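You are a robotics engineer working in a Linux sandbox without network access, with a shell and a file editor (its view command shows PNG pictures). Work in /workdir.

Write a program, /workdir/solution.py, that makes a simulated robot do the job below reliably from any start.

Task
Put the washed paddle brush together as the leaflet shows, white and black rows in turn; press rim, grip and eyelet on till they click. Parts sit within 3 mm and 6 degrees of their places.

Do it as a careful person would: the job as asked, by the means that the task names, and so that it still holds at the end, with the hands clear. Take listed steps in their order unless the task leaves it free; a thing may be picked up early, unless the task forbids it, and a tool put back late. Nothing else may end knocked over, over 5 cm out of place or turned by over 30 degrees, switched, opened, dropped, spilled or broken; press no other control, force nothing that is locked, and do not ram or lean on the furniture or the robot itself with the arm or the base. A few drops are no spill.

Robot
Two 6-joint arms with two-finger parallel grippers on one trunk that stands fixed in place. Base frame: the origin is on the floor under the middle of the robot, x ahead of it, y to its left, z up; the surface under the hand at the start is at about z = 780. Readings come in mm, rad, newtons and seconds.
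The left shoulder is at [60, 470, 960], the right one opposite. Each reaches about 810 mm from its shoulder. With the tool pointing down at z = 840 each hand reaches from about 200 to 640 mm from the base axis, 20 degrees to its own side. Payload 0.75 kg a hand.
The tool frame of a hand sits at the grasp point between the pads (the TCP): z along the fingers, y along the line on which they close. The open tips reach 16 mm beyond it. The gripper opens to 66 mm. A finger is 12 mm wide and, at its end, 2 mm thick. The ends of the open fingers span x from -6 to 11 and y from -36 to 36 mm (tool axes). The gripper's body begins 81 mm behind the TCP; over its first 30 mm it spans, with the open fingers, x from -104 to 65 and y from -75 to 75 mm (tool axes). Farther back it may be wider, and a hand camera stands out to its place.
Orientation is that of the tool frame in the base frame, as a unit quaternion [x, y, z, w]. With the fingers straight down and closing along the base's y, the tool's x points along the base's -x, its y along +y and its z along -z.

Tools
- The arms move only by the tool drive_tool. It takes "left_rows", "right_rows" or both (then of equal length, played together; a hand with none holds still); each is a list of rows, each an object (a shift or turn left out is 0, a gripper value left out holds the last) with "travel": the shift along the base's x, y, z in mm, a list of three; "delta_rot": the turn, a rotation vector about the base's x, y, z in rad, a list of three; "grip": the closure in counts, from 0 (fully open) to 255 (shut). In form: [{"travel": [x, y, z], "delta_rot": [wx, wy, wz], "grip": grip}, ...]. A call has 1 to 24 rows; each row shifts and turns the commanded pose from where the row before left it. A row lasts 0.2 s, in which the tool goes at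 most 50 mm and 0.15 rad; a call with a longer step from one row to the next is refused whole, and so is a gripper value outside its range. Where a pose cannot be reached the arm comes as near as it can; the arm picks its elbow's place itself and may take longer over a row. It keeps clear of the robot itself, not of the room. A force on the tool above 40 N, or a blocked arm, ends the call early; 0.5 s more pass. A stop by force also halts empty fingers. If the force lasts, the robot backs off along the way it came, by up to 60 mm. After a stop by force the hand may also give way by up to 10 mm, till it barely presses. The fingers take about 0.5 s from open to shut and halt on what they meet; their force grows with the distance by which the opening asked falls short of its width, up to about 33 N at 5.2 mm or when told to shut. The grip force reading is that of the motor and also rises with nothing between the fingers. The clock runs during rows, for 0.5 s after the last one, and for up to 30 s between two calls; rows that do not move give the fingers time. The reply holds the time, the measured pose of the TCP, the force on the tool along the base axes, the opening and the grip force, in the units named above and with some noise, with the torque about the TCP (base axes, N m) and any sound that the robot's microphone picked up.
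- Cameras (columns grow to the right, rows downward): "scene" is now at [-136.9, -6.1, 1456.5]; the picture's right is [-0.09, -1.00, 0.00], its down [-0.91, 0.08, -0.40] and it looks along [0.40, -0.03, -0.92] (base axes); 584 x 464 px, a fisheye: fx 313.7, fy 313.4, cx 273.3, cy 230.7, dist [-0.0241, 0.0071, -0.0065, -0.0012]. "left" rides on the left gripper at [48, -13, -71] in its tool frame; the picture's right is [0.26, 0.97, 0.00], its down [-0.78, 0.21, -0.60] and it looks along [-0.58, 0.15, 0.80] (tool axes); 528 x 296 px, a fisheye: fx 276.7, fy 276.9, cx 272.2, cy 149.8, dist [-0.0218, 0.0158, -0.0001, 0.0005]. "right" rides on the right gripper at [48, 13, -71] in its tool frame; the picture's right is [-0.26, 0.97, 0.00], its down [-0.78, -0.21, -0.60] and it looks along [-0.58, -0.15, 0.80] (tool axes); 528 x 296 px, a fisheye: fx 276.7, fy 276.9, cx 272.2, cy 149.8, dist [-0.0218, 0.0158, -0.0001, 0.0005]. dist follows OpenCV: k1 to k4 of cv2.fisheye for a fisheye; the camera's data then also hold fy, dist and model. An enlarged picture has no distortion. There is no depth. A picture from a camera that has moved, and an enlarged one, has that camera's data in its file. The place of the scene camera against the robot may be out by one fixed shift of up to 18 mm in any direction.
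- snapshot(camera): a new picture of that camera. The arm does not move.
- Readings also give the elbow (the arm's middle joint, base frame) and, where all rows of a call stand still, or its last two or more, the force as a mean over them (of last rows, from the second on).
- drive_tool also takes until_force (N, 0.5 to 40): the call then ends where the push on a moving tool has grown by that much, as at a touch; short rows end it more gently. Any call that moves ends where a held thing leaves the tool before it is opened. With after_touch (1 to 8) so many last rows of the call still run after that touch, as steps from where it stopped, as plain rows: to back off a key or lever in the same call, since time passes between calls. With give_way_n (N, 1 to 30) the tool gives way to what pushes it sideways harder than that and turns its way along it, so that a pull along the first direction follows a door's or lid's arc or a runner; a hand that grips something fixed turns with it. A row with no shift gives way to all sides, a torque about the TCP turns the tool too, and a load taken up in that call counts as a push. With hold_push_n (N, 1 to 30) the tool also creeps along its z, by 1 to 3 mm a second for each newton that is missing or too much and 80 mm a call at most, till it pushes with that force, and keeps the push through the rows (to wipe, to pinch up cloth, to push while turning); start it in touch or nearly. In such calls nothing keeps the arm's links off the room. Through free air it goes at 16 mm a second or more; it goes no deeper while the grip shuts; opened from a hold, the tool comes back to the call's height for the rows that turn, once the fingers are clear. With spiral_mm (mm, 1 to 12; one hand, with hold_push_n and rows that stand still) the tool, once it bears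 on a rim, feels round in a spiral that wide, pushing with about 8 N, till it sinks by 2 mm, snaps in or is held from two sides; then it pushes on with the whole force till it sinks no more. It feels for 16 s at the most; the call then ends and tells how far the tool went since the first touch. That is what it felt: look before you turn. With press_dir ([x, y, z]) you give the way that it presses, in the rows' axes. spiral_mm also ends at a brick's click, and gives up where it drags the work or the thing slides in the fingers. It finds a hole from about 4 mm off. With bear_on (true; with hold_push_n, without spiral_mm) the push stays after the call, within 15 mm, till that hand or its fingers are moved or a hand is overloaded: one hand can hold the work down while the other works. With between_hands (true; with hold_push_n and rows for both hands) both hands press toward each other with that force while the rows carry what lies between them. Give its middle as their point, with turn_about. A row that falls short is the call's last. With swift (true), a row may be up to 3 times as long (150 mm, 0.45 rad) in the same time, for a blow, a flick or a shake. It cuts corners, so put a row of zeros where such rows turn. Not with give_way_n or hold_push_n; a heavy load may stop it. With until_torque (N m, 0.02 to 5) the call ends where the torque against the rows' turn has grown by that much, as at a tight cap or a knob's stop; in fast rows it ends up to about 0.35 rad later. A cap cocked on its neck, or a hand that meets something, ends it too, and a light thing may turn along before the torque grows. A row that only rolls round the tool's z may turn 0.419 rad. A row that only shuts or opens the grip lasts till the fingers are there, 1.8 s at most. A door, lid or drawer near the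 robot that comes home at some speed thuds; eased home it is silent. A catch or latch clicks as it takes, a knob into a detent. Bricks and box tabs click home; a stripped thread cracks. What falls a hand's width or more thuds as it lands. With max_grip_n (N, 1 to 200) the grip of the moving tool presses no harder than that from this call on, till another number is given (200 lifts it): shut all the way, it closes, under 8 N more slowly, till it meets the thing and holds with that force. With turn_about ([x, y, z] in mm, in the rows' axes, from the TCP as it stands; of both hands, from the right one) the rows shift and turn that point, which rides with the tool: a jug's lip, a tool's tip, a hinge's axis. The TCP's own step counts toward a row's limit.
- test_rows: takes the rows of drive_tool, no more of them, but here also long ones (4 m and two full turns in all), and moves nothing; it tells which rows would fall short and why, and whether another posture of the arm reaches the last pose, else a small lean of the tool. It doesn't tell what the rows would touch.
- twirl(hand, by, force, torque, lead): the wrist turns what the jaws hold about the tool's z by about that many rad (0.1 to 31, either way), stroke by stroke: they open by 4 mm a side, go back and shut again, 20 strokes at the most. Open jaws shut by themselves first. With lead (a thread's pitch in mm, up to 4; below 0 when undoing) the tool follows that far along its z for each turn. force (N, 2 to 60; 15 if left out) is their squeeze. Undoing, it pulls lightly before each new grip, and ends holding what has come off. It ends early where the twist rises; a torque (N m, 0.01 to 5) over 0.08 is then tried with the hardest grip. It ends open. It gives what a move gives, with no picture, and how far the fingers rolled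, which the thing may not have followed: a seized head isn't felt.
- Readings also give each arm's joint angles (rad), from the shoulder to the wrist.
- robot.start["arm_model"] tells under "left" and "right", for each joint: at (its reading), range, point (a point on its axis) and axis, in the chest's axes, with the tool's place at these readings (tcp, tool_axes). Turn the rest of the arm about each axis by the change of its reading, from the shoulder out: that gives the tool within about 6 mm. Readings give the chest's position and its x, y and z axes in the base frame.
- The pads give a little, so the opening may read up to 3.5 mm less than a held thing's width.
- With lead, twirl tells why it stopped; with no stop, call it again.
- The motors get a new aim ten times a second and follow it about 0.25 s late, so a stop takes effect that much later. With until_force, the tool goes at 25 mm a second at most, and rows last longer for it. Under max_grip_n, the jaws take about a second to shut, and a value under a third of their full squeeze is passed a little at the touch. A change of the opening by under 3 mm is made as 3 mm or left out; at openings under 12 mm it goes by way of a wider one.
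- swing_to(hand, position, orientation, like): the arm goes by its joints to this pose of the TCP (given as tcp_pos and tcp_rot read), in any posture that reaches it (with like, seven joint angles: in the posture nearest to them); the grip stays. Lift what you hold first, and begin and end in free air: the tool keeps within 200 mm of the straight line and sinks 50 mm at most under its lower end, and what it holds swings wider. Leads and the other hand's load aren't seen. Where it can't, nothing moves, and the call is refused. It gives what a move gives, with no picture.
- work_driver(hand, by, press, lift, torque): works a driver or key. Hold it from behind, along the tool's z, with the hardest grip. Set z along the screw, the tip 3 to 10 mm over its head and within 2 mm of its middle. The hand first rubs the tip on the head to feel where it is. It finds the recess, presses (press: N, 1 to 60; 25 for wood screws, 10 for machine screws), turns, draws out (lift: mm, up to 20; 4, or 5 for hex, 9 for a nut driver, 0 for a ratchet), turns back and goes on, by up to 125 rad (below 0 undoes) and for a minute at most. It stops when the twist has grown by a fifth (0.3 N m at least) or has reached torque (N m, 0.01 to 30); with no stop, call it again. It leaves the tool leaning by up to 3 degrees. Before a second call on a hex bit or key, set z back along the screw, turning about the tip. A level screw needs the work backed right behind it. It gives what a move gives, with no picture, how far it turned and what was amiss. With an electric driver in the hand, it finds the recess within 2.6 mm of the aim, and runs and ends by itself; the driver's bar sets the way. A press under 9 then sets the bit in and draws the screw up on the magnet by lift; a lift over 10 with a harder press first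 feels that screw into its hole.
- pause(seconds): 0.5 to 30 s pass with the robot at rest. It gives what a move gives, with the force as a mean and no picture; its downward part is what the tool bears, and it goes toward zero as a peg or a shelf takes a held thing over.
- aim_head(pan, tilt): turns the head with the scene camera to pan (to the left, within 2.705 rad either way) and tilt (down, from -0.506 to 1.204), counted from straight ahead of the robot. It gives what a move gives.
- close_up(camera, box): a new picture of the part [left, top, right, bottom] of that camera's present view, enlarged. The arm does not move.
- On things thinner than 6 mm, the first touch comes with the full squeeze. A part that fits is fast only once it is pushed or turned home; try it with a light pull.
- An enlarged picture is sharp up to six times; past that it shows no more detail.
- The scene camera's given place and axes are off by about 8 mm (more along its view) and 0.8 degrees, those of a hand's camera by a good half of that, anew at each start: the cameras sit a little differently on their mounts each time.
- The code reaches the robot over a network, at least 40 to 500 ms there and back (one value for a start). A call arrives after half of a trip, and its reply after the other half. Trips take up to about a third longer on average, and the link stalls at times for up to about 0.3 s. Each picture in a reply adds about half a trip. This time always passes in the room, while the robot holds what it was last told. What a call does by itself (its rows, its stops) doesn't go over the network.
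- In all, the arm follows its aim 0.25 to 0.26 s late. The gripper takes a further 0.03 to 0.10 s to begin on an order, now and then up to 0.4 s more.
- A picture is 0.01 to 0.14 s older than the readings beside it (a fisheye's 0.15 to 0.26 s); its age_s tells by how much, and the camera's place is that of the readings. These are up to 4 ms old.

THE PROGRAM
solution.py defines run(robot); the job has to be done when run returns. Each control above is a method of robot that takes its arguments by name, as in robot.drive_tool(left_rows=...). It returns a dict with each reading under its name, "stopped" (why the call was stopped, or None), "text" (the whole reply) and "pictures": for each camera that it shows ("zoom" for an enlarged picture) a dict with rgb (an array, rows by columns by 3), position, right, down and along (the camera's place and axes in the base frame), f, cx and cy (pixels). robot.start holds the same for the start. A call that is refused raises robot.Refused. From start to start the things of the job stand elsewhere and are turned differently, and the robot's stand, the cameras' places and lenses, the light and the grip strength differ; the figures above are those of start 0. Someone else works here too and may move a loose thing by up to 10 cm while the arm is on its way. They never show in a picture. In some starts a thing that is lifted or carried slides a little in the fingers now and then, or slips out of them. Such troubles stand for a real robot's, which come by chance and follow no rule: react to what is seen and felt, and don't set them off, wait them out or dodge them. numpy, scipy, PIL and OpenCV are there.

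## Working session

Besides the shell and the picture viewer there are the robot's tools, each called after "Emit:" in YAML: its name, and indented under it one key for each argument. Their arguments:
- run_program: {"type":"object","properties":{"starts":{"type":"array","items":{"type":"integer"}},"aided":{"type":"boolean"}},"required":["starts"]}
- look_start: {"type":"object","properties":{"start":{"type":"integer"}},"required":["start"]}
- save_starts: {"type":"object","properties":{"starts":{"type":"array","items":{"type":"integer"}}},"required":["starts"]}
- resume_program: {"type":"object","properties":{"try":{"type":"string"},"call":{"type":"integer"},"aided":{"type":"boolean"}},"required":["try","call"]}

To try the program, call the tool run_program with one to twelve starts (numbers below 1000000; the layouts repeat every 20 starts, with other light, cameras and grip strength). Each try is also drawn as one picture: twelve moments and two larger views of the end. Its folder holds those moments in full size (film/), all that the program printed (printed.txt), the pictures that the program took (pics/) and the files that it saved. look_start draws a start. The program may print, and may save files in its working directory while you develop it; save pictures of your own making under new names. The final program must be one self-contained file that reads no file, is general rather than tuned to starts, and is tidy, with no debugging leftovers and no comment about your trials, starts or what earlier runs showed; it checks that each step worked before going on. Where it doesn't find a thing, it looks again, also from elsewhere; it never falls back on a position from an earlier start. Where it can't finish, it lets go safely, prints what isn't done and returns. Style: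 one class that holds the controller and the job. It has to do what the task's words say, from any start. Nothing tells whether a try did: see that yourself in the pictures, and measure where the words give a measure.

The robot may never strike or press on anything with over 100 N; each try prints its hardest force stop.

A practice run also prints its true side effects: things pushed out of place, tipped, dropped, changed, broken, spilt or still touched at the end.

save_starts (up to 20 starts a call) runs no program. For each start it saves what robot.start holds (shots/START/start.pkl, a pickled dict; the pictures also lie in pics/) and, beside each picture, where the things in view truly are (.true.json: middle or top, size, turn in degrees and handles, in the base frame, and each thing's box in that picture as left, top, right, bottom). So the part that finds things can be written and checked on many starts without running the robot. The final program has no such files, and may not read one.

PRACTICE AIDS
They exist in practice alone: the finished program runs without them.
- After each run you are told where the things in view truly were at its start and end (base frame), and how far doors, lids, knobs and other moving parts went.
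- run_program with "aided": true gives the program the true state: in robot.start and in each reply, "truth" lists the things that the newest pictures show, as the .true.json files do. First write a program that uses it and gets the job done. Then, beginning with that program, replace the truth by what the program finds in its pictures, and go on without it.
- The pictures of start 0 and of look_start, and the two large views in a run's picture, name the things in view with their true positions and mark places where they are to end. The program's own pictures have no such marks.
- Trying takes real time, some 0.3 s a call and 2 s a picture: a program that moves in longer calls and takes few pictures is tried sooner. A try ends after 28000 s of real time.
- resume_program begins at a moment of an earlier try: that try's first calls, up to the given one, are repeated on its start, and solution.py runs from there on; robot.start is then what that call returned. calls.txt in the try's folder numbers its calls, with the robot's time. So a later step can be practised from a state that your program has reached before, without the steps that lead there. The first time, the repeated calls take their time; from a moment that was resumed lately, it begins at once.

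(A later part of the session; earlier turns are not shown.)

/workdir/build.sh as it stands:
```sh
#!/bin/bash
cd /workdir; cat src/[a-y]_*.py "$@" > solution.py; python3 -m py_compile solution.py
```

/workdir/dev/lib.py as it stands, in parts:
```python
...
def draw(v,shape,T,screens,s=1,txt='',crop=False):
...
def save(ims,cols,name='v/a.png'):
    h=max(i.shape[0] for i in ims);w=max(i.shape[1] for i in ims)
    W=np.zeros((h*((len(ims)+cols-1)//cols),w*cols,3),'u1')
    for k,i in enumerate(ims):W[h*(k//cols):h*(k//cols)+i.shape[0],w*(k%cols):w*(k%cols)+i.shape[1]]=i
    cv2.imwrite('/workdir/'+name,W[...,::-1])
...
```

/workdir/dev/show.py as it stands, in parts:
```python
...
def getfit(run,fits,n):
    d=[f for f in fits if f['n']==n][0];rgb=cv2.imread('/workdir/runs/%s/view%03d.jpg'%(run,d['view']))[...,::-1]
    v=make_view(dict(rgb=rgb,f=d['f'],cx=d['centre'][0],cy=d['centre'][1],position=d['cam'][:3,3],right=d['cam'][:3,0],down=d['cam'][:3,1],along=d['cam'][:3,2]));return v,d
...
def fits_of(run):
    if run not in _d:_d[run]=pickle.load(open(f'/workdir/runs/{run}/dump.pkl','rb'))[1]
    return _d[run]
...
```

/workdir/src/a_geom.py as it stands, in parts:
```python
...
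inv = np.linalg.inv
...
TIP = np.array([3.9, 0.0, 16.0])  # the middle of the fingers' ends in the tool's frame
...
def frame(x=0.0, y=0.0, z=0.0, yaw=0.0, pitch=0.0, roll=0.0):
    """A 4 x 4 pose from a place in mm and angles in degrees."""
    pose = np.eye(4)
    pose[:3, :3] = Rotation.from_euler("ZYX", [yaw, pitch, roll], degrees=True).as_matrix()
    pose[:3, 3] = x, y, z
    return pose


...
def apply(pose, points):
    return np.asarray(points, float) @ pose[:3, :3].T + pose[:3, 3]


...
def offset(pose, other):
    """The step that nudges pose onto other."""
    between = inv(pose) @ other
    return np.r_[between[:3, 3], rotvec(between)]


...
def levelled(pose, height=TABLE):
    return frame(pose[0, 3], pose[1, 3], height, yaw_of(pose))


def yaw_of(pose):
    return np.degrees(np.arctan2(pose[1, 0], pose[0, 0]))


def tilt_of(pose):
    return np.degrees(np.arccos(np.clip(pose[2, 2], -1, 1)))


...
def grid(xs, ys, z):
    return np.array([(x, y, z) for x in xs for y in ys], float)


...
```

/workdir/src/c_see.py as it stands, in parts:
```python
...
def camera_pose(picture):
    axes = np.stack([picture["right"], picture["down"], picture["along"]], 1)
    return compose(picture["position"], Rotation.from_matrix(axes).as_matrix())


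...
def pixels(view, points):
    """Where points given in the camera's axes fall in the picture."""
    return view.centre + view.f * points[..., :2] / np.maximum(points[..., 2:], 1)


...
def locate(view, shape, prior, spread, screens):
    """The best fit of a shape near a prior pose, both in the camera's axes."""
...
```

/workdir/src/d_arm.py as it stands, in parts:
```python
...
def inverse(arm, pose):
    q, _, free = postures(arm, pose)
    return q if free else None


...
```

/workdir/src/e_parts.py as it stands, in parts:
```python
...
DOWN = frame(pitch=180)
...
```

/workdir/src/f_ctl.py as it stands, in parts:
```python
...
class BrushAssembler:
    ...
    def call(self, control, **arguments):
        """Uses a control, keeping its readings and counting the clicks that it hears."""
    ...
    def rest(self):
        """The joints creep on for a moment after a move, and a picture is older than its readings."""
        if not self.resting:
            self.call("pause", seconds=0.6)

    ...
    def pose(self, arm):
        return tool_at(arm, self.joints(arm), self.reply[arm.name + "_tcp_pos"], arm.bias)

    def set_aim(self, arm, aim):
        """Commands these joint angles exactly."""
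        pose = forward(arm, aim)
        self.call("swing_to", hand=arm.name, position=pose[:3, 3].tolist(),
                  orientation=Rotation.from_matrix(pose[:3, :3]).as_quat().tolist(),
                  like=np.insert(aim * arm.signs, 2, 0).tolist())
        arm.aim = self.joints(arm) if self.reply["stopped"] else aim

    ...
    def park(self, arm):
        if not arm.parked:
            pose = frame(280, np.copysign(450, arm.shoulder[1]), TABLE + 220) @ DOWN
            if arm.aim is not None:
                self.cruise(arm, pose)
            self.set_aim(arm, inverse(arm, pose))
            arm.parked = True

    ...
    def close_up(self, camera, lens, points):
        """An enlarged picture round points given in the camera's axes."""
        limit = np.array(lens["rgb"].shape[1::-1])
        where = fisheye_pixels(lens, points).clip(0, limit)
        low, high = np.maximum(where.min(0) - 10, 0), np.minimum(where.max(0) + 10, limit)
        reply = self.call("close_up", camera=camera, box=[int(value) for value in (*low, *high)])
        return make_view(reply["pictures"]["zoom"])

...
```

```bash
cd /workdir; cat dev/lg.sh dev/show.py dev/ed.py dev/t4.py dev/lib.py; ls runs | tail -20; ls runs/021_start2 | head -30; ls shots/0 shots/0/pics; nproc; free -g
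```

```text
#!/bin/bash
# lg.sh run start from_time to_time [exclude]
awk -v a=$3 -v b=$4 '$1>=a && $1<=b' /workdir/runs/$(printf %03d $1)_start$2/log.txt | grep -v "${5:-check\|<gene}" | sed 's/  */ /g;s/\[ /[/g;s/0\. /0 /g;s/-0 /0 /g' | cut -c1-120
import sys
from lib import *
def getfit(run,fits,n):
    d=[f for f in fits if f['n']==n][0];rgb=cv2.imread('/workdir/runs/%s/view%03d.jpg'%(run,d['view']))[...,::-1]
    v=make_view(dict(rgb=rgb,f=d['f'],cx=d['centre'][0],cy=d['centre'][1],position=d['cam'][:3,3],right=d['cam'][:3,0],down=d['cam'][:3,1],along=d['cam'][:3,2]));return v,d
_d={}
def fits_of(run):
    if run not in _d:_d[run]=pickle.load(open(f'/workdir/runs/{run}/dump.pkl','rb'))[1]
    return _d[run]
if __name__=='__main__':
    import os
    if os.path.exists('v/a.png'):os.remove('v/a.png')
    cols,sc=int(sys.argv[1]),float(sys.argv[2]);ims=[]
    for n in sys.argv[3:]:
        if '_' in n:a,b=n.split('_');run='%03d_start%s'%(int(a),b);continue
        v,d=getfit(run,fits_of(run),int(n.rstrip('cp')));ims.append(draw(v,d['shape'],d['prior'] if 'p' in n else d['pose'],d['screens'],sc,'%s %s %s %.2f'%(run.split('start')[1],n,d['name'],d['match']),'c' in n))
    save(ims,cols)

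def sub(path,*pairs):
    path='/workdir/'+path;s=open(path).read()
    for a,b in zip(pairs[::2],pairs[1::2]):
        assert s.count(a)==1,(path,a,s.count(a))
        s=s.replace(a,b)
    open(path,'w').write(s)
def cut(path,start,end,new):
    path='/workdir/'+path;s=open(path).read();assert s.count(start)==1,(start,s.count(start));i=s.index(start);j=s.index(end,i) if end else len(s)
    open(path,'w').write(s[:i]+new+s[j:])
import sys,json,time,pickle,io
exec(open('solution.py').read())
class R:pass
for n in map(int,sys.argv[1:]):
    r=R();r.start=pickle.load(open(f'shots/{n}/start.pkl','rb'));b=BrushAssembler(r)
    truth=[x for c in('scene','left','right') for x in json.load(open(f'shots/{n}/pics/000_{c}.true.json'))['things']]
    if n==3:truth.append(dict(name='board',centre=[380,-185],yaw=0,foot_top_z=0))
    if n==11:truth.append(dict(name='eyelet',centre=[560,-300],yaw=0,foot_top_z=0))
    from_truth(b,[b.body,b.rack,*b.parts],truth,(0,0));out=[]
    for t in truth:
        for key,name,loc in KEYS:
            if key in t['name'] and t['foot_top_z']:
                th=[x for x in b.things if x.name==name][0];th.pose[2,3]=t['centre'][2]-th.shape.height/2 if name not in('body','rack') else 780
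    for p in list(b.parts):
        for k in range(2):
            if p.name=='row 1' and not k or k:
                t=time.time();sp=b.work_spot(b.parts);out.append('[%s %.0fs]'%(None if sp is None else xyw(sp),time.time()-t))
                if sp is not None:b.body.pose=sp
            c,(arm,i,spot)=b.plan(p,b.seat_costs(p,b.body.pose[None])[:,0].min(1))
            if c<=40:break
        out.append('%s:%.0f%s%d%s'%(p.name[:3].replace('row','r'),c,arm.name[0],i%9*10-40,'' if spot is None else '>%d,%d'%tuple(spot[:2,3])))
        b.body.shape=joined(b.body.shape,p.shape,p.seats[0],p.shape.colour is not None);b.parts.pop(0)
    print(n,*out,flush=True)
import pickle,sys,glob,time
for f in sorted(glob.glob('/workdir/src/[a-d]_*.py')): exec(compile(open(f).read(),f,'exec'))
from scipy.optimize import least_squares
np.set_printoptions(suppress=True,linewidth=160,precision=2)
def load(run,name):
    z,r=pickle.load(open(f'/workdir/runs/{run}/{name}.pkl','rb'));v=make_view(z);v.r=r;v.name=name;v.run=run
    if 'left_tcp_pos' in r:
        v.hand=min(('left','right'),key=lambda h:norm(np.array(r[h+'_tcp_pos'])-z['position']))
        v.tool=compose(r[v.hand+'_tcp_pos'],Rotation.from_quat(r[v.hand+'_tcp_rot']).as_matrix());v.gap=r[v.hand+'_finger_gap']
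    return v
_cal={}
def fingers(v):
    key=(v.run,v.hand)
    if key not in _cal:
        try:u=load(v.run,f'fin_{v.hand}0')
        except FileNotFoundError:u=None
        if u is None:_cal[key]=(inv(v.pose)@v.tool,5)
        else:
            T=inv(u.pose)@u.tool
            f=fit_edges(u,finger_shape(u.gap),T,T,np.array([5,5,5,.01,.01,.01]),np.zeros((0,6,4)),5)
            print('cal',key,inv(f.pose)[:3,3],round(f.match,2));_cal[key]=(f.pose,1)
    T,g=_cal[key];return moved(T,finger_shape(v.gap).solids,g)
def bright(rgb):return np.clip(255*(rgb/np.percentile(rgb,99.5))**.8,0,255).astype('u1')
def draw(v,shape,T,screens,s=1,txt='',crop=False):
    p=edge_profiles(v,shape,T,screens,14,.5);im=bright(v.rgb);o=np.zeros(2)
    if crop and p is not None:
        lo,hi=p.where.min(0),p.where.max(0);w=int(min(528,(hi-lo).max()+30));o=np.clip(((lo+hi-w)/2).astype(int),0,528-w)
        im=im[o[1]:o[1]+w,o[0]:o[0]+w];s=s*528/w
    im=cv2.resize(im,None,fx=s,fy=s,interpolation=cv2.INTER_CUBIC if s>1 else cv2.INTER_AREA)
    if p is not None:
        sh,w=nearest_edges(p,.5,1.)
        for u,a,b in zip(p.where-o,sh,w):
            x,y=np.round((u+.5)*s-1).astype(int)
            if 0<=x<im.shape[1] and 0<=y<im.shape[0]:im[y:y+2,x:x+2]=(0,255,0) if abs(a)<1.2 and b>.3 else (0,128,255)
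    cv2.putText(im,txt,(3,14),0,.5,(255,255,0),1)
    return im
def save(ims,cols,name='v/a.png'):
    h=max(i.shape[0] for i in ims);w=max(i.shape[1] for i in ims)
    W=np.zeros((h*((len(ims)+cols-1)//cols),w*cols,3),'u1')
    for k,i in enumerate(ims):W[h*(k//cols):h*(k//cols)+i.shape[0],w*(k%cols):w*(k%cols)+i.shape[1]]=i
    cv2.imwrite('/workdir/'+name,W[...,::-1])
def bundle(views,model,par,free,widths):
    par=dict(par)
    for wd in widths:
        sh=model(par);obs=[]
        for v in views:
            p=edge_profiles(v,sh,v.T,v.scr,int(6*wd)+4,.5);s,w=nearest_edges(p,.5,wd);obs.append((p,s,w*p.trust))
        D=[]
        for k in free:
            q=dict(par);q[k]+=1e-3;D.append((model(q).edges-sh.edges)[:,:3]/1e-3)
        D=np.array(D);n=len(free);J=[];r=[];W=[]
        for k,(p,s,w) in enumerate(obs):
            j=np.zeros((len(s),n+6*len(views)));j[:,:n]=(D[:,p.index]*p.jacobian[:,:3]).sum(2).T;j[:,n+6*k:][:,:6]=p.jacobian
            J.append(j);r.append(s);W.append(w)
        J=np.vstack(J);r=np.concatenate(r);W=np.concatenate(W);x=np.zeros(J.shape[1])
        L=np.diag(np.r_[np.full(n,1.),np.tile([.01,.01,.01,100,100,100],len(views))])
        for it in range(8):
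            w=W/(1+((r-J@x)/(.6*wd))**2)**2;x=np.linalg.solve((J.T*w)@J+L,(J.T*w)@r)
        for k,d in zip(free,x):par[k]+=d
        for k,v in enumerate(views):v.T=nudge(v.T,x[n+6*k:][:6])
    print('res',np.median(np.abs(r-J@x)).round(2),{k:round(float(par[k]),2) for k in free})
    return par
def truth(run):
    t=pickle.load(open(f'/workdir/runs/{run}/truth.pkl','rb'));return t
def rectify(v,Tco,z,x0,x1,y0,y1,s):
    X,Y=np.meshgrid(np.arange(x0,x1,1/s),np.arange(y1,y0,-1/s))
    im=sample(bright(v.rgb),pixels(v,apply(Tco,np.stack([X,Y,X*0+z],-1))))
    for x in range(int(np.ceil(x0/5))*5,int(x1),5):
        u=int(round((x-x0)*s));cv2.line(im,(u,0),(u,12 if x%10 else 24),(255,255,0),1)
        if x%10==0:cv2.putText(im,str(x),(u+2,24),0,0.4,(255,255,0),1)
    for y in range(int(np.ceil(y0/5))*5,int(y1),5):
        u=int(round((y1-y)*s));cv2.line(im,(0,u),(12 if y%10 else 24,u),(255,255,0),1)
        if y%10==0:cv2.putText(im,str(y),(12,u-2),0,0.4,(255,255,0),1)
    return im
import json
def true_pose(start,name):
    for c in['scene','left','right']:
        for x in json.load(open(f'/workdir/shots/{start}/pics/000_{c}.true.json'))['things']:
            if name in x['name']:return frame(x['centre'][0],x['centre'][1],x['foot_top_z'][0],x['yaw'])
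def gather(names,thing,local,shape,spread=np.array([12,12,7,.04,.04,.07]),doubt=2):
    V=[]
    for run,ns in names.items():
        for n in ns.split():
            v=load(run,n);v.scr=fingers(v);T0=inv(v.pose)@true_pose(int(run.split('start')[1]),thing)@local;t=time.time()
            T=fit_colour(v,shape,T0,spread,v.scr);f=fit_edges(v,shape,T,T0,spread,v.scr,doubt);v.T=f.pose;v.T0=T0;v.Tc=T;v.match=f.match
            o=offset(T0,v.T);print(run[-2:],n,o[:3].round(1),np.degrees(o[3:]).round(1),'colour off',offset(v.T,T)[:3].round(1),round(f.match,2),round(f.share,2),round(time.time()-t,2));V.append(v)
    return V
009_start3
010_start3
011_start3
012_start3
013_start3
014_start3
015_start3
016_start3
017_start15
018_start15
019_start2
019_start4
019_start5
019_start6
020_start2
020_start5
021_start2
021_start4
021_start5
021_start6
calls.txt
dump.pkl
film
film.png
log.txt
over1.pkl
over1.png
pics
printed.txt
solution.py
view001.jpg
view002.jpg
view003.jpg
view004.jpg
view005.jpg
view006.jpg
view007.jpg
view008.jpg
view009.jpg
view010.jpg
view011.jpg
view012.jpg
view013.jpg
view014.jpg
view015.jpg
view016.jpg
view017.jpg
view018.jpg
view019.jpg
view020.jpg
shots/0:
pics
start.pkl

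shots/0/pics:
000_left.json
000_left.png
000_left.true.json
000_right.json
000_right.png
000_right.true.json
000_scene.json
000_scene.png
000_scene.true.json
2
               total        used        free      shared  buff/cache   available
Mem:               3           0           3           0           0           3
Swap:              0           0           0
```

View /workdir/start0/pics/000_scene.png

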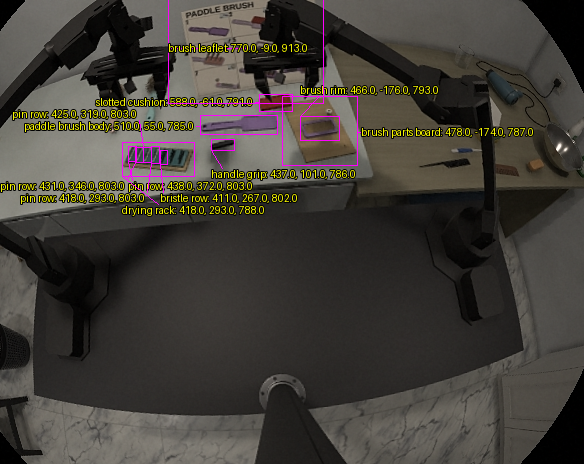

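View /workdir/runs/021_start5/over1.png

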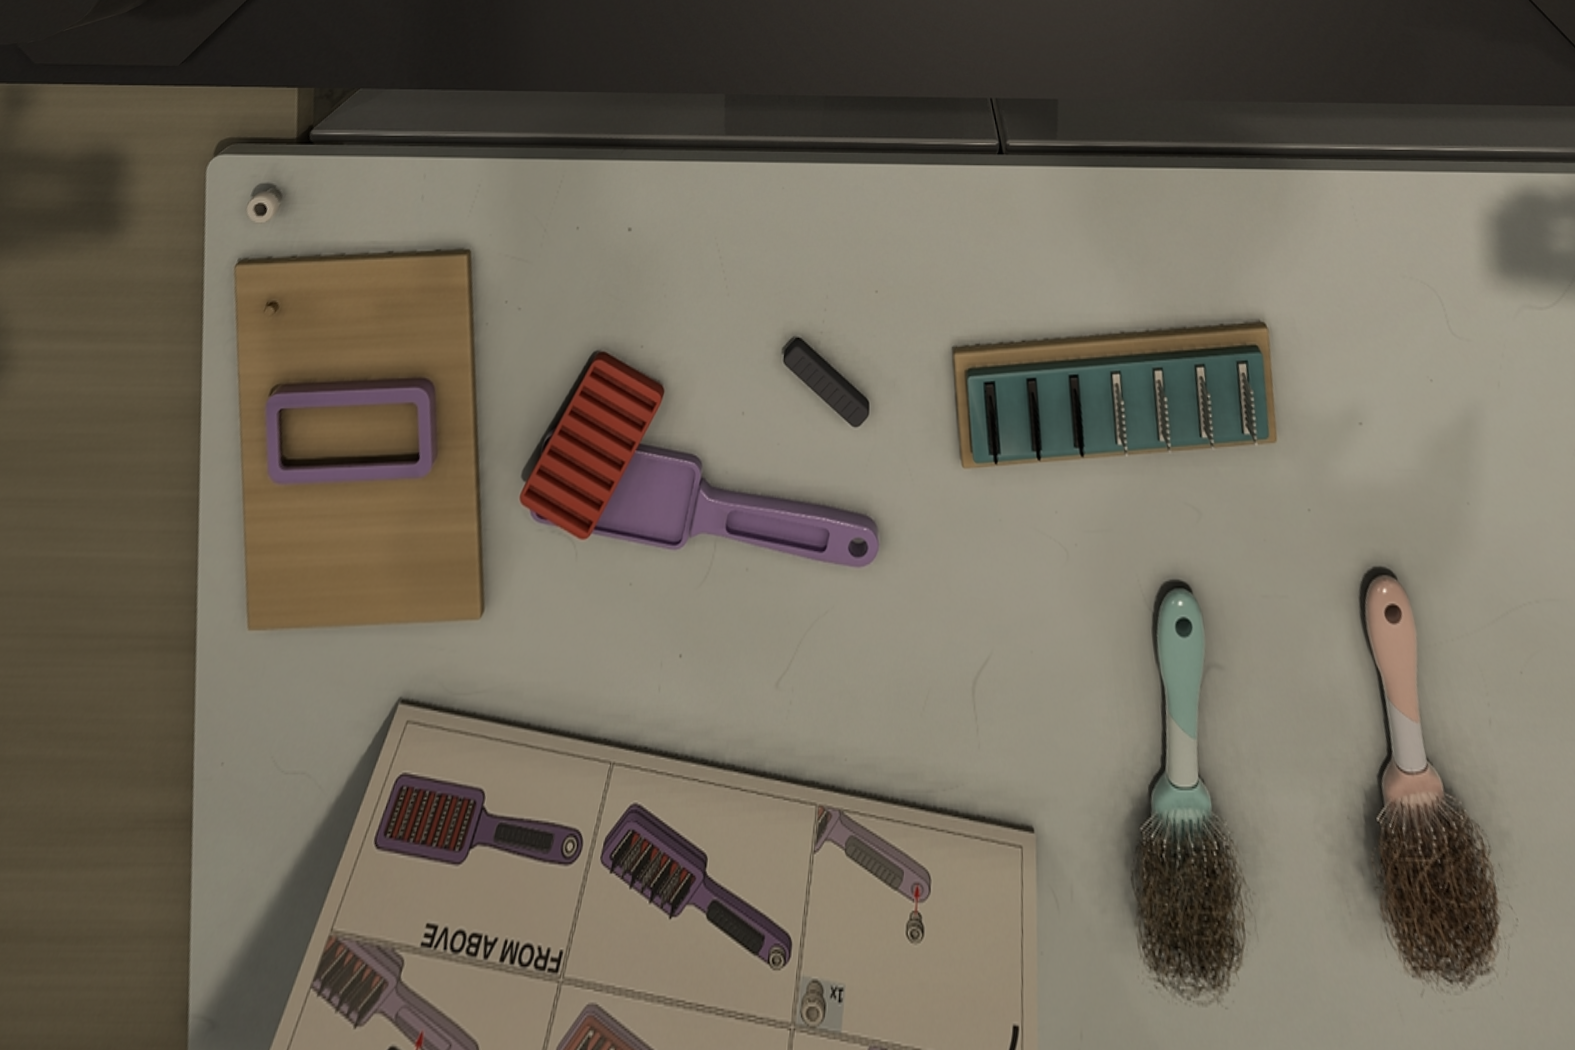

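```bash
cd /workdir; dev/lg.sh 21 5 0 620 'check\|<gene' | head -170
```

```text
9 SURVEY ['body(463 -187 780 y-101 t0)', 'rack(399 134 780 y-85 t0)', 'cushion(429 -202 780 y152 t0)', 'rim(421 -355 780
18 fit 1 searc rack 0.79 0.85 [-16. -11.5 -0.1 -2.4 1.1 -2.7]
18 fit 2 searc rack 0.79 0.85 [-15.8 -11.5 0 -2.3 1.4 -2.6]
18 fit 3 searc rack 0.63 0.90 [-42.9 -10.1 -0.4 -2.2 -0.2 -2.9]
28 fit 4 calib rack 0.80 0.64 [0.9 3.7 2.4 0.3 -1.2 -0.2]
33 fit 5 calib rack 0.87 0.48 [1.3 2.1 1.7 1. 2.5 0.4]
40 fit 6 calib rack 0.92 0.38 [-0.9 -0.5 -0.3 -0.4 0.7 0 ]
45 fit 7 calib rack 0.90 0.60 [-0.1 -1.3 -0.6 -0.4 -0.2 0 ]
50 fit 8 calib rack 0.87 0.49 [0.1 -0.3 -0.1 -0.1 -0.7 -0.2]
55 fit 9 calib rack 0.86 0.49 [0.3 -0.5 -0.3 0.1 -0.4 0.1]
60 fit 10 calib rack 0.87 0.57 [0.3 0.3 -0.4 1. -0.4 0 ]
66 fit 11 calib rack 0.83 0.58 [0.4 0.4 0.1 -0.4 -0.2 -0.1]
66 CAL left True [0 0 4. -4. -38. 54.] [-1.9 9.7 0 ] call 40
76 fit 12 searc rim 0.87 0.85 [-5.4 -14.5 10.1 -3.5 2.5 -0.8]
76 fit 13 searc rim 0.87 0.85 [-5.4 -14.5 10 -3.4 2.4 -0.8]
76 fit 14 searc rim 0.87 0.85 [-5.4 -14.5 9.7 -3.2 2.1 -0.8]
84 fit 15 calib rim 0.87 0.89 [7.7 -0.1 -2.3 -0.7 0.2 -1.1]
89 fit 16 calib rim 0.89 0.66 [-3. -0.8 -2. -0.7 -0.1 0.6]
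96 fit 17 calib rim 0.91 0.83 [0.1 -1. 0.1 -0.5 0.2 0 ]
101 fit 18 calib rim 0.89 0.85 [-0.3 -0.2 -0.2 0.2 0.4 0 ]
106 fit 19 calib rim 0.90 0.82 [0.5 0.1 -0.3 0 0.1 0 ]
112 fit 20 calib rim 0.88 0.87 [0 -0.2 0.2 -0.3 0.1 0 ]
116 fit 21 calib rim 0.90 0.88 [0 0.1 -0.2 0.2 0 0.1]
123 fit 22 calib rim 0.90 0.70 [0 0.5 -0.3 0.9 -0.4 -0.2]
123 CAL right True [0 1. 2. 68. -48. -31.] [2.7 -0.4 0 ] call 69
123 SPOT (300 40 780 y90 t0) 1s
134 fit 23 searc body 0.70 0.86 [0.9 2.7 -7.2 -3. 2.6 -0.8]
134 fit 24 searc body 0.67 0.85 [2.9 1.1 -2.5 -4.6 1.7 -1.1]
134 fit 25 searc body 0.64 0.85 [-9.4 7.6 -21.9 2.3 3.7 -0.3]
134 fit 26 adopt cushion 0.94 0.90 [-2.5 -0.9 5.5 -0.9 6.2 -1.4]
134 fit 27 adopt grip 0.50 0.79 [2.4 -5.9 0.5 -0.2 -1.2 -1.2]
134 PICK right body (469 -189 773 y-102 t4) grasp 4 lean 0 stretch 548 call 73
142 fit 28 refit body 0.44 0.49 [1.2 -1.2 1.3 -0.1 0 -0.6]
147 fit 29 searc body 0.75 0.91 [-0.2 0.4 6.8 3.1 -2.1 -0.1]
147 fit 30 searc body 0.75 0.91 [-0.2 0.4 6.7 3.1 -2.1 -0.1]
147 fit 31 searc body 0.49 0.93 [12.5 2.4 -4.3 5. 1.8 0.5]
147 fit 32 adopt cushion 0.76 0.90 [-0.7 -1.3 0.5 2.2 1. 0.4]
147 fit 33 adopt grip 0.73 0.40 [3.8 -5.1 1.7 0.4 0.3 -0.5]
161 settle 1 [-0.1 0.1 -0.7 -0.1 -0.2 -0.1]
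161 fit 34 refit body 0.63 0.55 [0.4 -0.1 0.2 -0.1 -0.3 0.1]
168 held 23.5 [-1.6 -0.4 -0.1 0.3 0.2 -0.4]
168 PUT body (300 40 780 y90 t0)
184 sunk put 2.6 7.4
188 put [-1.4 0.8 -0.2 0.4 0.6 -0.1]
193 fit 39 searc body 0.77 0.77 [1.2 0.2 -0.7 3.3 -0.2 -0.1]
193 fit 40 searc body 0.77 0.77 [1.2 0.3 -0.4 3.5 -0.3 -0.1]
193 fit 41 searc body 0.57 0.78 [11.9 -5.5 -12.5 -4. -1.4 0.7]
193 fit 42 adopt rack 0.83 0.92 [10.3 13. 1.4 0.2 0.6 -0.9]
193 fit 43 adopt grip 0.96 0.58 [2.2 -0.6 -3.8 -0.7 0.1 0 ]
202 fit 44 searc cushion 0.92 0.90 [7.6 -6.5 -5.6 -1.9 -7.3 12.7]
202 fit 45 searc cushion 0.92 0.90 [7.6 -6.5 -5.6 -1.6 -7.2 12.7]
202 fit 46 searc cushion 0.92 0.90 [7.6 -6.6 -5.7 -2. -7.3 12.7]
202 PICK right cushion (433 -193 779 y164 t0) grasp 5 lean 10 stretch 452 call 109
207 fit 47 refit cushion 0.83 0.85 [0 -0.2 0.2 -0.1 0.1 -0.2]
217 settle 1 [0.1 -0.3 0.1 -0.4 0.2 -0.1]
217 fit 48 refit cushion 0.84 0.85 [-0.1 0 0 -0.1 0 0 ]
224 held 48.3 [-0.3 0.1 0.7 -0.2 0.1 0 ]
224 INSERT cushion (299 40 779 y90 t4) stretch 549 call 125
235 fit 52 refit body 0.80 0.41 [0 -0.3 0.3 -0.1 0.1 -0.2]
239 fit 54 refit body 0.77 0.34 [-0.2 0.1 0.1 0 0 0 ]
251 settle 2 [0 -1.2 -2.7 -0.4 -0.1 -0.2]
251 fit 56 refit body 0.75 0.28 [-0.4 -0.2 0 0 0 0 ]
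259 settle 2 [-0.6 -0.7 -2.8 -0.1 0 -0.2]
261 sunk insert [-0.8 0.9 3.5 0 0.2 0.2] 11.1
264 fit 58 refit body 0.76 0.30 [-0.5 -0.3 0.1 -0.1 0 -0.2]
272 settle 1 [-0.3 -0.1 -2.2 0 0.5 -0.1]
272 fit 60 refit body 0.52 0.31 [-0.4 -0.4 -0.1 0 0 0.1]
277 settle 1 [-0.2 -0.9 -2.8 -0.2 0.5 -0.4]
279 sunk insert [-0.2 0.6 3.2 0.6 0.3 0.3] 9.9
282 fit 62 refit body 0.81 0.39 [-0.4 -1.2 0.1 0 -0.2 -0.6]
294 settle 2 [-0.6 -0.3 -2.3 -0.2 0.4 -0.2]
294 fit 64 refit body 0.61 0.37 [-0.1 0.6 0 0 0 -0.1]
302 settle 2 [-0.3 -0.9 -2.2 -0.6 0 0 ]
304 sunk insert [0.2 0.5 2.8 0.1 0.7 0 ] 11.6
307 fit 66 refit body 0.79 0.40 [-1.2 -0.4 0.1 0 -0.2 -0.2]
315 settle 1 [-0.7 -0.2 -2.7 -0.1 0.1 -0.2]
315 fit 68 refit body 0.69 0.35 [-0.2 -0.4 0.1 0 0 0 ]
315 settle 0 [-0.4 -0.9 -3.1 -0.1 0.6 -0.2]
318 sunk insert [0.4 1.3 3.5 0.6 -0.1 0.4] 7.4
321 fit 70 refit body 0.79 0.41 [-0.5 0 0.3 -0.1 0 -0.2]
329 settle 1 [-0.5 -0.9 -3.5 -0.3 0.3 0 ]
329 fit 72 refit body 0.76 0.34 [-0.3 0.2 0 0 0 0 ]
329 settle 0 [-0.5 -0.8 -3.1 -0.4 -0.2 0.1]
332 sunk insert [0.2 0.8 2.2 -0.2 0.3 0.2] 5.6
334 TROUBLE the cushion does not go in call 206
339 INSERT cushion (301 36 780 y88 t3) stretch 552 call 209
342 fit 74 refit body 0.80 0.44 [-0.6 0.6 -0.1 -0.1 0 0.2]
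346 fit 76 refit body 0.79 0.40 [-0.3 -0.4 0 0 -0.1 -0.2]
354 settle 1 [0.1 -1.2 -2.5 -0.3 -0.2 0.1]
354 fit 78 refit body 0.69 0.32 [-0.7 -0.3 0.1 0 0 0 ]
358 settle 1 [-0.2 -0.5 -1.9 0.2 0.1 -0.1]
360 sunk insert [-0.9 0.4 3. 0.3 -0.2 0.2] 11.0
363 fit 80 refit body 0.79 0.41 [-0.3 -0.8 -0.1 -0.1 -0.2 -0.3]
371 settle 1 [-0.2 -0.1 -2.3 -0.3 0.1 0 ]
371 fit 82 refit body 0.70 0.34 [-0.4 0 0 0 0 -0.1]
371 settle 0 [-0.1 -0.4 -2.2 -0.4 0 -0.1]
374 sunk insert [0.3 0.6 1.7 0 0.2 0.2] 7.6
380 fit 83 refit body 0.77 0.83 [0.4 -6.7 0.6 0 0 -1. ]
380 fit 84 seat_ cushion 0.83 0.83 [-0.9 4.8 0.3 0.4 -0.3 -1.3]
380 seat cushion [-0.1 -1.3 1.4 0.4 0 -0.2] 0.83
391 fit 85 searc body 0.81 0.76 [6.6 11. -0.1 -1.2 0.5 0.8]
391 fit 86 searc body 0.64 0.80 [14.8 11.7 -3. 1.4 -0.3 0.8]
391 fit 87 searc body 0.81 0.76 [6.6 11. -0.1 -1.2 0.4 0.8]
391 fit 88 adopt grip 0.95 0.44 [-2.1 14.4 -0.4 0.2 -1.9 1.7]
391 PICK left row 1 (405 215 793 y5 t0) grasp 4 lean 0 stretch 431 call 247
399 fit 89 refit rack 0.47 0.29 [-10 -2.3 -1.1 -0.1 -0.5 1. ]
403 fit 90 searc rack 0.86 0.69 [-10 -12.9 -0.9 -0.3 -0.9 0.8]
403 fit 91 searc rack 0.67 0.75 [17.1 -12.4 -0.3 -0.2 -1.1 0.8]
403 fit 92 searc rack 0.86 0.69 [-10 -13. -1. -0.4 -0.9 0.8]
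403 TROUBLE the rack has moved call 253
408 PICK left row 1 (390 224 790 y5 t0) grasp 4 lean 0 stretch 412 call 254
411 fit 93 refit rack 0.86 0.21 [0.2 -0.1 0.1 0.2 0.2 -0.1]
418 settle 0 [0.1 0.2 0.6 -0.1 -0.1 0.1]
418 fit 94 refit rack 0.80 0.20 [0 -0.2 0 0 0 -0.1]
424 held 32.9 [0.1 0.5 1.3 0.7 -0.8 -0.2]
424 INSERT row 1 (298 41 781 y88 t2) stretch 526 call 267
429 fit 98 refit body 0.72 0.35 [-0.2 1.1 0.3 0.5 0.3 0.1]
433 fit 100 refit body 0.73 0.34 [0 0 0.4 0.2 0 0.1]
448 settle 3 [-0.2 1.3 -4.2 0.3 0.1 0.2]
448 settle 0 [-0.2 1.3 -4.2 0.3 0.1 0.2]
450 sunk insert [-1.1 1.4 0.3 0.4 0.3 -0.1] 4.9
457 fit 101 refit body 0.71 0.51 [1.2 0 -1.2 -0.2 -0.2 -0.2]
457 fit 102 seat_ row 1 0.94 0.61 [-0.1 -0.5 -0.1 -0.9 -0.7 -0.1]
457 seat row 1 [-1.1 -0.2 1.5 -0.7 -0.2 -0.1] 0.94
457 PICK left row 3 (392 197 791 y5 t0) grasp 4 lean 0 stretch 431 call 291
462 fit 103 refit rack 0.79 0.34 [0.2 0.1 0.1 0 -0.2 0.2]
468 settle 0 [0.5 -0.1 0.6 -0.2 -0.2 0.1]
468 fit 104 refit rack 0.79 0.29 [-0.3 -0.1 -0.2 0 0.1 -0.1]
475 held 32.9 [0.1 0.6 0.9 0.9 -0.7 -0.1]
475 INSERT row 3 (297 42 781 y88 t3) stretch 503 call 304
480 fit 108 refit body 0.71 0.35 [0.1 0 -0.1 -0.2 -0.3 0 ]
484 fit 110 refit body 0.72 0.34 [-0.3 0.4 0.5 0.2 0.3 0.2]
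496 settle 2 [-0.2 1. -3. 0.2 0.1 0.1]
496 settle 0 [-0.2 1. -3. 0.2 0.1 0.1]
498 sunk insert [-1. 1.2 1.2 0.5 0.2 0 ] 5.7
504 fit 111 refit body 0.68 0.44 [0.9 0 -0.7 -0.3 -0.2 0.3]
504 fit 112 seat_ row 3 0.95 0.61 [-0.1 -0.7 -0.3 -1.3 -0.7 0.3]
504 seat row 3 [-1. -0.3 1.8 -1. -0.3 0.1] 0.95
504 PICK left row 5 (394 170 791 y5 t0) grasp 14 lean 10 stretch 483 call 325
513 fit 113 refit rack 0.91 0.50 [-0.4 -0.3 -0.3 0 0.3 0.2]
519 settle 0 [0.2 0.5 0.7 0 0 -0.1]
519 fit 114 refit rack 0.84 0.49 [0.4 0.2 0.2 0 -0.1 0 ]
527 held 32.9 [0.1 -0.3 1.9 -0.4 0.3 -0.1]
527 INSERT row 5 (296 43 780 y88 t2) stretch 520 call 339
531 fit 118 refit body 0.66 0.55 [0.1 -0.5 0.3 0 0 -0.1]
537 fit 119 searc body 0.85 0.66 [-0.3 0.3 1.1 -1.1 -0.1 0.1]
537 fit 120 searc body 0.60 0.67 [10.4 -3.1 -6.1 0.3 6. -2.4]
537 fit 121 searc body 0.66 0.66 [1.4 -2.7 -5.1 -1.9 2.7 -1.1]
547 fit 123 refit body 0.66 0.49 [0.3 0 -0.3 -1.1 0 0.2]
555 settle 1 [-0.9 1.4 -3.3 0.3 0.6 0.1]
555 settle 0 [-0.9 1.4 -3.3 0.3 0.6 0.1]
557 sunk insert [-0.6 0.9 0.9 0.5 -0.2 -0.2] 6.5
563 fit 124 refit body 0.73 0.68 [0.9 0.7 -0.4 0 0 0.1]
563 fit 125 seat_ row 5 0.81 0.45 [-0.5 0.8 -1. -0.6 0.7 0.2]
563 seat row 5 [-0.4 0.7 0.3 -0.1 0.6 -0.1] 0.81
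563 PICK left row 7 (397 143 791 y6 t0) grasp 14 lean 10 stretch 505 call 361
568 fit 126 refit rack 0.91 0.38 [-0.3 -0.6 0.3 0 0.1 0 ]
574 settle 0 [0.4 0.2 0.3 -0.1 -0.1 0 ]
574 fit 127 refit rack 0.84 0.41 [0.2 0.1 -0.3 0 -0.1 0.1]
581 held 32.9 [-0.1 -0.4 1.2 -0.5 0.7 0 ]
581 INSERT row 7 (296 43 781 y89 t0) stretch 491 call 374
585 fit 131 refit body 0.77 0.48 [-0.2 -0.1 -0.3 0.1 0 0 ]
589 fit 133 refit body 0.69 0.42 [0.1 0 0.5 -0.1 -0.1 0.2]
601 settle 2 [-0.9 1. -4. 0.2 0.6 0.1]
601 settle 0 [-0.9 1. -4. 0.2 0.6 0.1]
603 sunk insert [-0.7 2.6 0.2 1.1 0.1 -0.1] 5.6
609 fit 134 refit body 0.78 0.63 [2.1 0.1 -0.5 0 0.2 0.3]
609 fit 135 seat_ row 7 0.81 0.53 [0.1 0.2 -0.1 -1.9 0.2 0.1]
609 seat row 7 [-0.3 0.7 0.7 -0.6 0.3 -0.3] 0.81
609 PICK left row 2 (399 117 791 y6 t0) grasp 4 lean 0 stretch 491 call 395
```

```bash
cd /workdir; cat > dev/an12.py <<'E'
from show import *
run='021_start'+sys.argv[1];F=fits_of(run);seen=set();last=None
for d in F:
    if d['name']!='body' or d['view'] in seen or not float(sys.argv[2])<d['time']<float(sys.argv[3]):continue
    seen.add(d['view']);v,_=getfit(run,F,d['n']);W=v.pose@d['pose']
    m=apply(W,[0,0,7]);e=v.pose[:3,3];m=e+(m-e)*(787-e[2])/(m[2]-e[2])
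    P=frame(m[0],m[1],780,yaw_of(W));out=[]
    for sp in([2.4,2.4,1.5,.004,.004,.03],[.6,.6,1.5,.02,.02,.01]):
        f=locate(v,d['shape'],inv(v.pose)@P,np.array(sp),d['screens']);P=v.pose@f.pose
        o=offset(levelled(P),P);out.append('%.2f (%.1f %.1f %.1f y%.1f r%.1f p%.1f)'%(f.match,*P[:3,3],yaw_of(P),*np.degrees(o[3:5])))
    print(d['n'],d['arm'][0],d['held'],'%.2f'%d['share'],'was %.2f z%.1f t%.1f'%(d['match'],W[2,3],tilt_of(W)),*out)
E
PYTHONPATH=dev python3 dev/an12.py 5 190 570
```

```text
Traceback (most recent call last):
  File "/workdir/dev/an12.py", line 1, in <module>
    from show import *
  File "/workdir/dev/show.py", line 2, in <module>
    from lib import *
  File "/workdir/dev/lib.py", line 2, in <module>
    for f in sorted(glob.glob('/workdir/src/[a-d]_*.py')): exec(compile(open(f).read(),f,'exec'))
                                                           ~~~~^^^^^^^^^^^^^^^^^^^^^^^^^^^^^^^^^^
  File "/workdir/src/a_geom.py", line 4, in <module>
    import cv2
ModuleNotFoundError: No module named 'cv2'
```

```bash
cd /workdir; echo $PYTHONPATH; python3 dev/an12.py 5 190 570
```

```text
39 r None 0.77 was 0.77 z779.2 t3.7 0.71 (298.5 39.3 779.0 y90.5 r0.0 p0.0) 0.72 (298.5 39.3 779.0 y90.5 r0.3 p-0.0)
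52 r cushion 0.41 was 0.80 z779.7 t3.9 0.83 (299.5 39.8 780.8 y89.9 r0.0 p0.1) 0.83 (299.5 39.8 780.6 y89.9 r0.1 p0.1)
54 r cushion 0.34 was 0.77 z779.8 t3.8 0.82 (299.4 40.0 780.8 y89.9 r0.0 p0.0) 0.81 (299.4 40.0 780.9 y89.9 r0.1 p0.0)
56 r cushion 0.28 was 0.75 z779.8 t3.8 0.77 (299.6 39.1 780.4 y89.8 r0.0 p0.0) 0.77 (299.6 39.1 780.4 y89.8 r0.2 p0.0)
58 r cushion 0.30 was 0.76 z779.9 t3.7 0.80 (300.3 38.8 780.5 y89.4 r0.0 p0.0) 0.80 (300.3 38.8 780.5 y89.4 r0.0 p0.0)
60 r cushion 0.31 was 0.52 z779.8 t3.7 0.80 (301.5 37.5 780.6 y89.2 r0.0 p0.0) 0.80 (301.5 37.5 780.6 y89.2 r0.2 p0.1)
62 r cushion 0.39 was 0.81 z779.9 t3.7 0.80 (301.5 38.0 780.3 y89.2 r0.0 p0.0) 0.81 (301.5 38.0 780.3 y89.2 r0.2 p0.0)
64 r cushion 0.37 was 0.61 z779.9 t3.7 0.78 (300.8 35.7 780.6 y89.0 r0.0 p0.0) 0.79 (300.7 35.7 780.5 y89.0 r0.3 p0.1)
66 r cushion 0.40 was 0.79 z780.0 t3.6 0.80 (301.3 36.7 780.3 y88.8 r0.0 p0.0) 0.79 (301.3 36.7 780.3 y88.8 r0.3 p0.0)
68 r cushion 0.35 was 0.69 z780.1 t3.6 0.78 (302.1 36.5 780.6 y88.6 r0.0 p0.0) 0.79 (302.1 36.5 780.5 y88.6 r0.2 p0.1)
70 r cushion 0.41 was 0.79 z780.4 t3.5 0.82 (301.6 36.1 780.8 y88.7 r0.0 p0.0) 0.82 (301.6 36.1 780.7 y88.6 r0.3 p0.1)
72 r cushion 0.34 was 0.76 z780.5 t3.5 0.79 (301.4 35.3 780.5 y88.6 r0.0 p0.0) 0.80 (301.4 35.3 780.4 y88.6 r0.2 p0.1)
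74 r cushion 0.44 was 0.80 z780.4 t3.4 0.83 (301.6 35.1 780.7 y88.4 r0.0 p0.0) 0.83 (301.6 35.1 780.9 y88.4 r0.0 p-0.0)
76 r cushion 0.40 was 0.79 z780.3 t3.3 0.81 (301.3 35.2 780.7 y88.6 r0.0 p-0.0) 0.81 (301.3 35.2 780.8 y88.6 r0.2 p-0.1)
78 r cushion 0.32 was 0.69 z780.5 t3.3 0.76 (302.1 33.6 780.6 y88.2 r0.0 p0.0) 0.77 (302.1 33.6 780.4 y88.2 r0.3 p0.2)
80 r cushion 0.41 was 0.79 z780.4 t3.3 0.81 (302.3 34.1 780.6 y88.3 r0.0 p-0.0) 0.81 (302.3 34.1 780.8 y88.3 r0.2 p-0.2)
82 r cushion 0.34 was 0.70 z780.4 t3.3 0.78 (302.5 32.9 780.6 y88.1 r0.0 p0.0) 0.78 (302.5 33.0 780.5 y88.0 r0.3 p0.1)
83 r None 0.83 was 0.77 z780.7 t3.2 0.78 (308.7 33.7 780.8 y87.3 r0.0 p-0.0) 0.79 (308.7 33.7 780.9 y87.3 r0.5 p-0.1)
85 l None 0.76 was 0.81 z781.2 t2.1 0.78 (298.2 40.7 781.6 y88.0 r0.1 p0.0) 0.79 (298.0 40.7 781.4 y88.0 r0.9 p0.2)
98 l row 1 0.35 was 0.72 z781.5 t2.7 0.59 (297.0 40.6 782.1 y88.3 r0.0 p0.0) 0.66 (296.9 40.3 782.0 y88.2 r1.3 p0.9)
100 l row 1 0.34 was 0.73 z781.9 t2.8 0.67 (296.5 40.8 782.0 y88.1 r0.0 p0.0) 0.72 (296.8 40.5 782.1 y88.2 r2.3 p0.7)
101 l None 0.51 was 0.71 z780.7 t2.6 0.63 (296.5 41.7 780.5 y88.1 r-0.0 p0.0) 0.71 (296.8 41.8 780.7 y87.9 r2.2 p0.4)
108 l row 3 0.35 was 0.71 z780.6 t2.4 0.64 (297.2 41.7 781.6 y88.0 r0.0 p0.1) 0.72 (297.0 41.8 781.0 y88.0 r1.4 p0.3)
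110 l row 3 0.34 was 0.72 z781.1 t2.6 0.65 (296.9 40.8 782.9 y88.2 r0.0 p0.1) 0.70 (296.6 41.4 781.7 y88.2 r1.7 p0.9)
111 l None 0.44 was 0.68 z780.4 t2.2 0.64 (296.5 42.4 780.9 y88.3 r0.1 p0.0) 0.71 (296.4 42.6 780.4 y88.3 r1.3 p0.1)
118 l row 5 0.55 was 0.66 z780.7 t2.2 0.68 (296.3 42.7 780.9 y88.8 r-0.0 p0.1) 0.69 (296.4 42.7 780.8 y88.8 r-0.4 p0.1)
119 l row 5 0.66 was 0.85 z781.4 t1.1 0.85 (296.3 42.2 781.4 y88.5 r0.0 p0.1) 0.85 (296.2 42.3 781.5 y88.5 r0.4 p0.1)
123 l row 5 0.49 was 0.66 z781.1 t0.1 0.66 (296.2 42.7 780.9 y88.8 r-0.0 p0.0) 0.66 (296.1 42.5 781.4 y88.7 r0.6 p0.4)
124 l None 0.68 was 0.73 z780.7 t0.1 0.71 (295.6 43.6 780.1 y88.8 r-0.0 p0.0) 0.73 (295.7 43.5 780.5 y88.8 r-0.7 p0.3)
```

```bash
cd /workdir; cat > dev/an13.py <<'E'
from show import *
run='021_start5';F=fits_of(run);ims=[]
for n in (39,56,83):
    v,d=getfit(run,F,n);W=v.pose@d['pose']
    m=apply(W,[0,0,7]);e=v.pose[:3,3];m=e+(m-e)*(787-e[2])/(m[2]-e[2])
    P=frame(m[0],m[1],780,yaw_of(W))
    f=locate(v,d['shape'],inv(v.pose)@P,np.array([2.4,2.4,1.5,.004,.004,.03]),d['screens'])
    ims.append(draw(v,d['shape'],f.pose,d['screens'],1,str(n),True))
save(ims,3)
E
python3 dev/an13.py
```

```text
(no output)
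```

View /workdir/v/a.png

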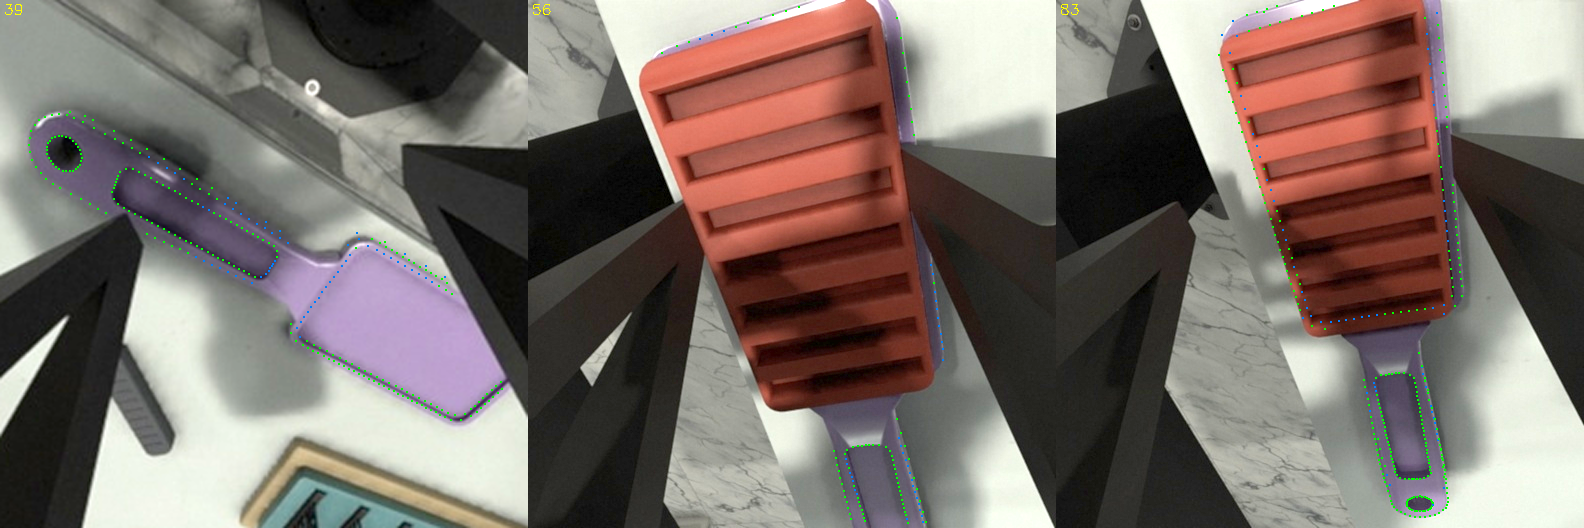

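```bash
cd /workdir; ls runs/021_start5/film; python3 -c "
import cv2,glob
f=sorted(glob.glob('runs/021_start5/film/*'));ims=[cv2.imread(x) for x in f];print([i.shape for i in ims][:3])
import numpy as np
cv2.imwrite('v/a.png',np.hstack([ims[3],ims[9]]))"
```

```text
00_0s.png
01_50s.png
02_95s.png
03_200s.png
04_310s.png
05_478s.png
06_654s.png
07_805s.png
08_990s.png
09_1353s.png
10_1665s.png
11_1901s.png
[(400, 640, 3), (400, 640, 3), (400, 640, 3)]
```

View /workdir/v/a.png

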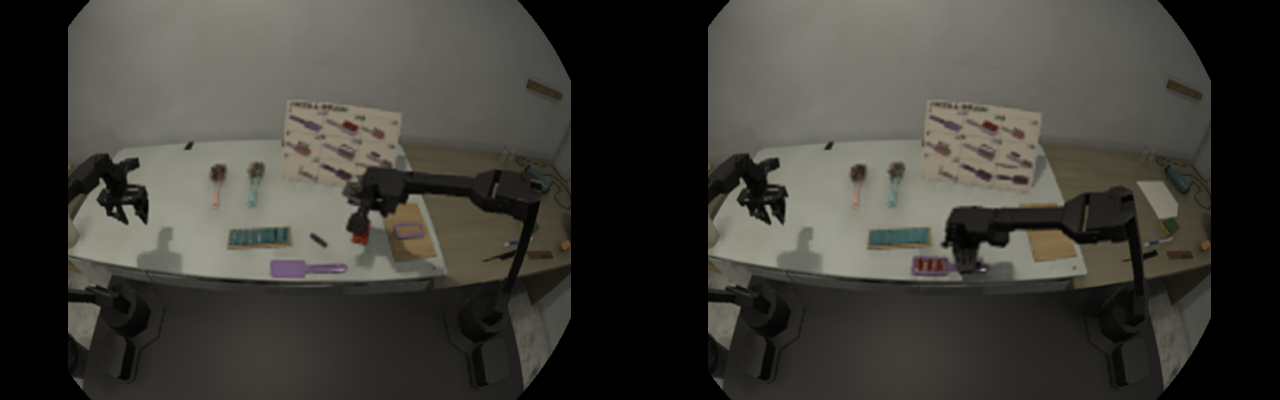

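```bash
cd /workdir; cat > dev/exp7.py <<'E'

def run(robot):
    b=BrushAssembler(robot)
    for a in b.arms:b.park(a)
    a=b.arms[0];b.call('aim_head',pan=0.,tilt=.8);ims=[]
    for P in (frame(380,100,1000)@frame(pitch=-50)@frame(yaw=90)@DOWN,frame(380,100,1000)@frame(yaw=90)@DOWN):
        b.set_aim(a,inverse(a,P));b.rest();lens=b.call('snapshot',camera='scene')['pictures']['scene'];T=b.pose(a)
        pts=np.vstack([grid((-104,65),(-75,75),-81),grid((-104,65),(-75,75),-200),[TIP]])
        v=b.close_up('scene',lens,apply(inv(camera_pose(lens))@T,pts));im=np.clip(255*(v.rgb/255.)**.5,0,255).astype('u1')
        for z in(-81,-111):
            w=pixels(v,apply(inv(v.pose)@T,[(-104,-75,z),(65,-75,z),(65,75,z),(-104,75,z)]));cv2.polylines(im,[w.astype('i4')],True,(255,0,0),1)
        for p in[TIP,(0,0,0),(0,0,-81),(48,-13,-71),(-104,0,-81)]:cv2.circle(im,tuple(int(x) for x in pixels(v,apply(inv(v.pose)@T,[p]))[0]),2,(0,255,0),-1)
        ims.append(im)
    cv2.imwrite('hand.png',np.hstack(ims)[...,::-1])
E
./build.sh dev/exp7.py
```

```text
(no output)
```

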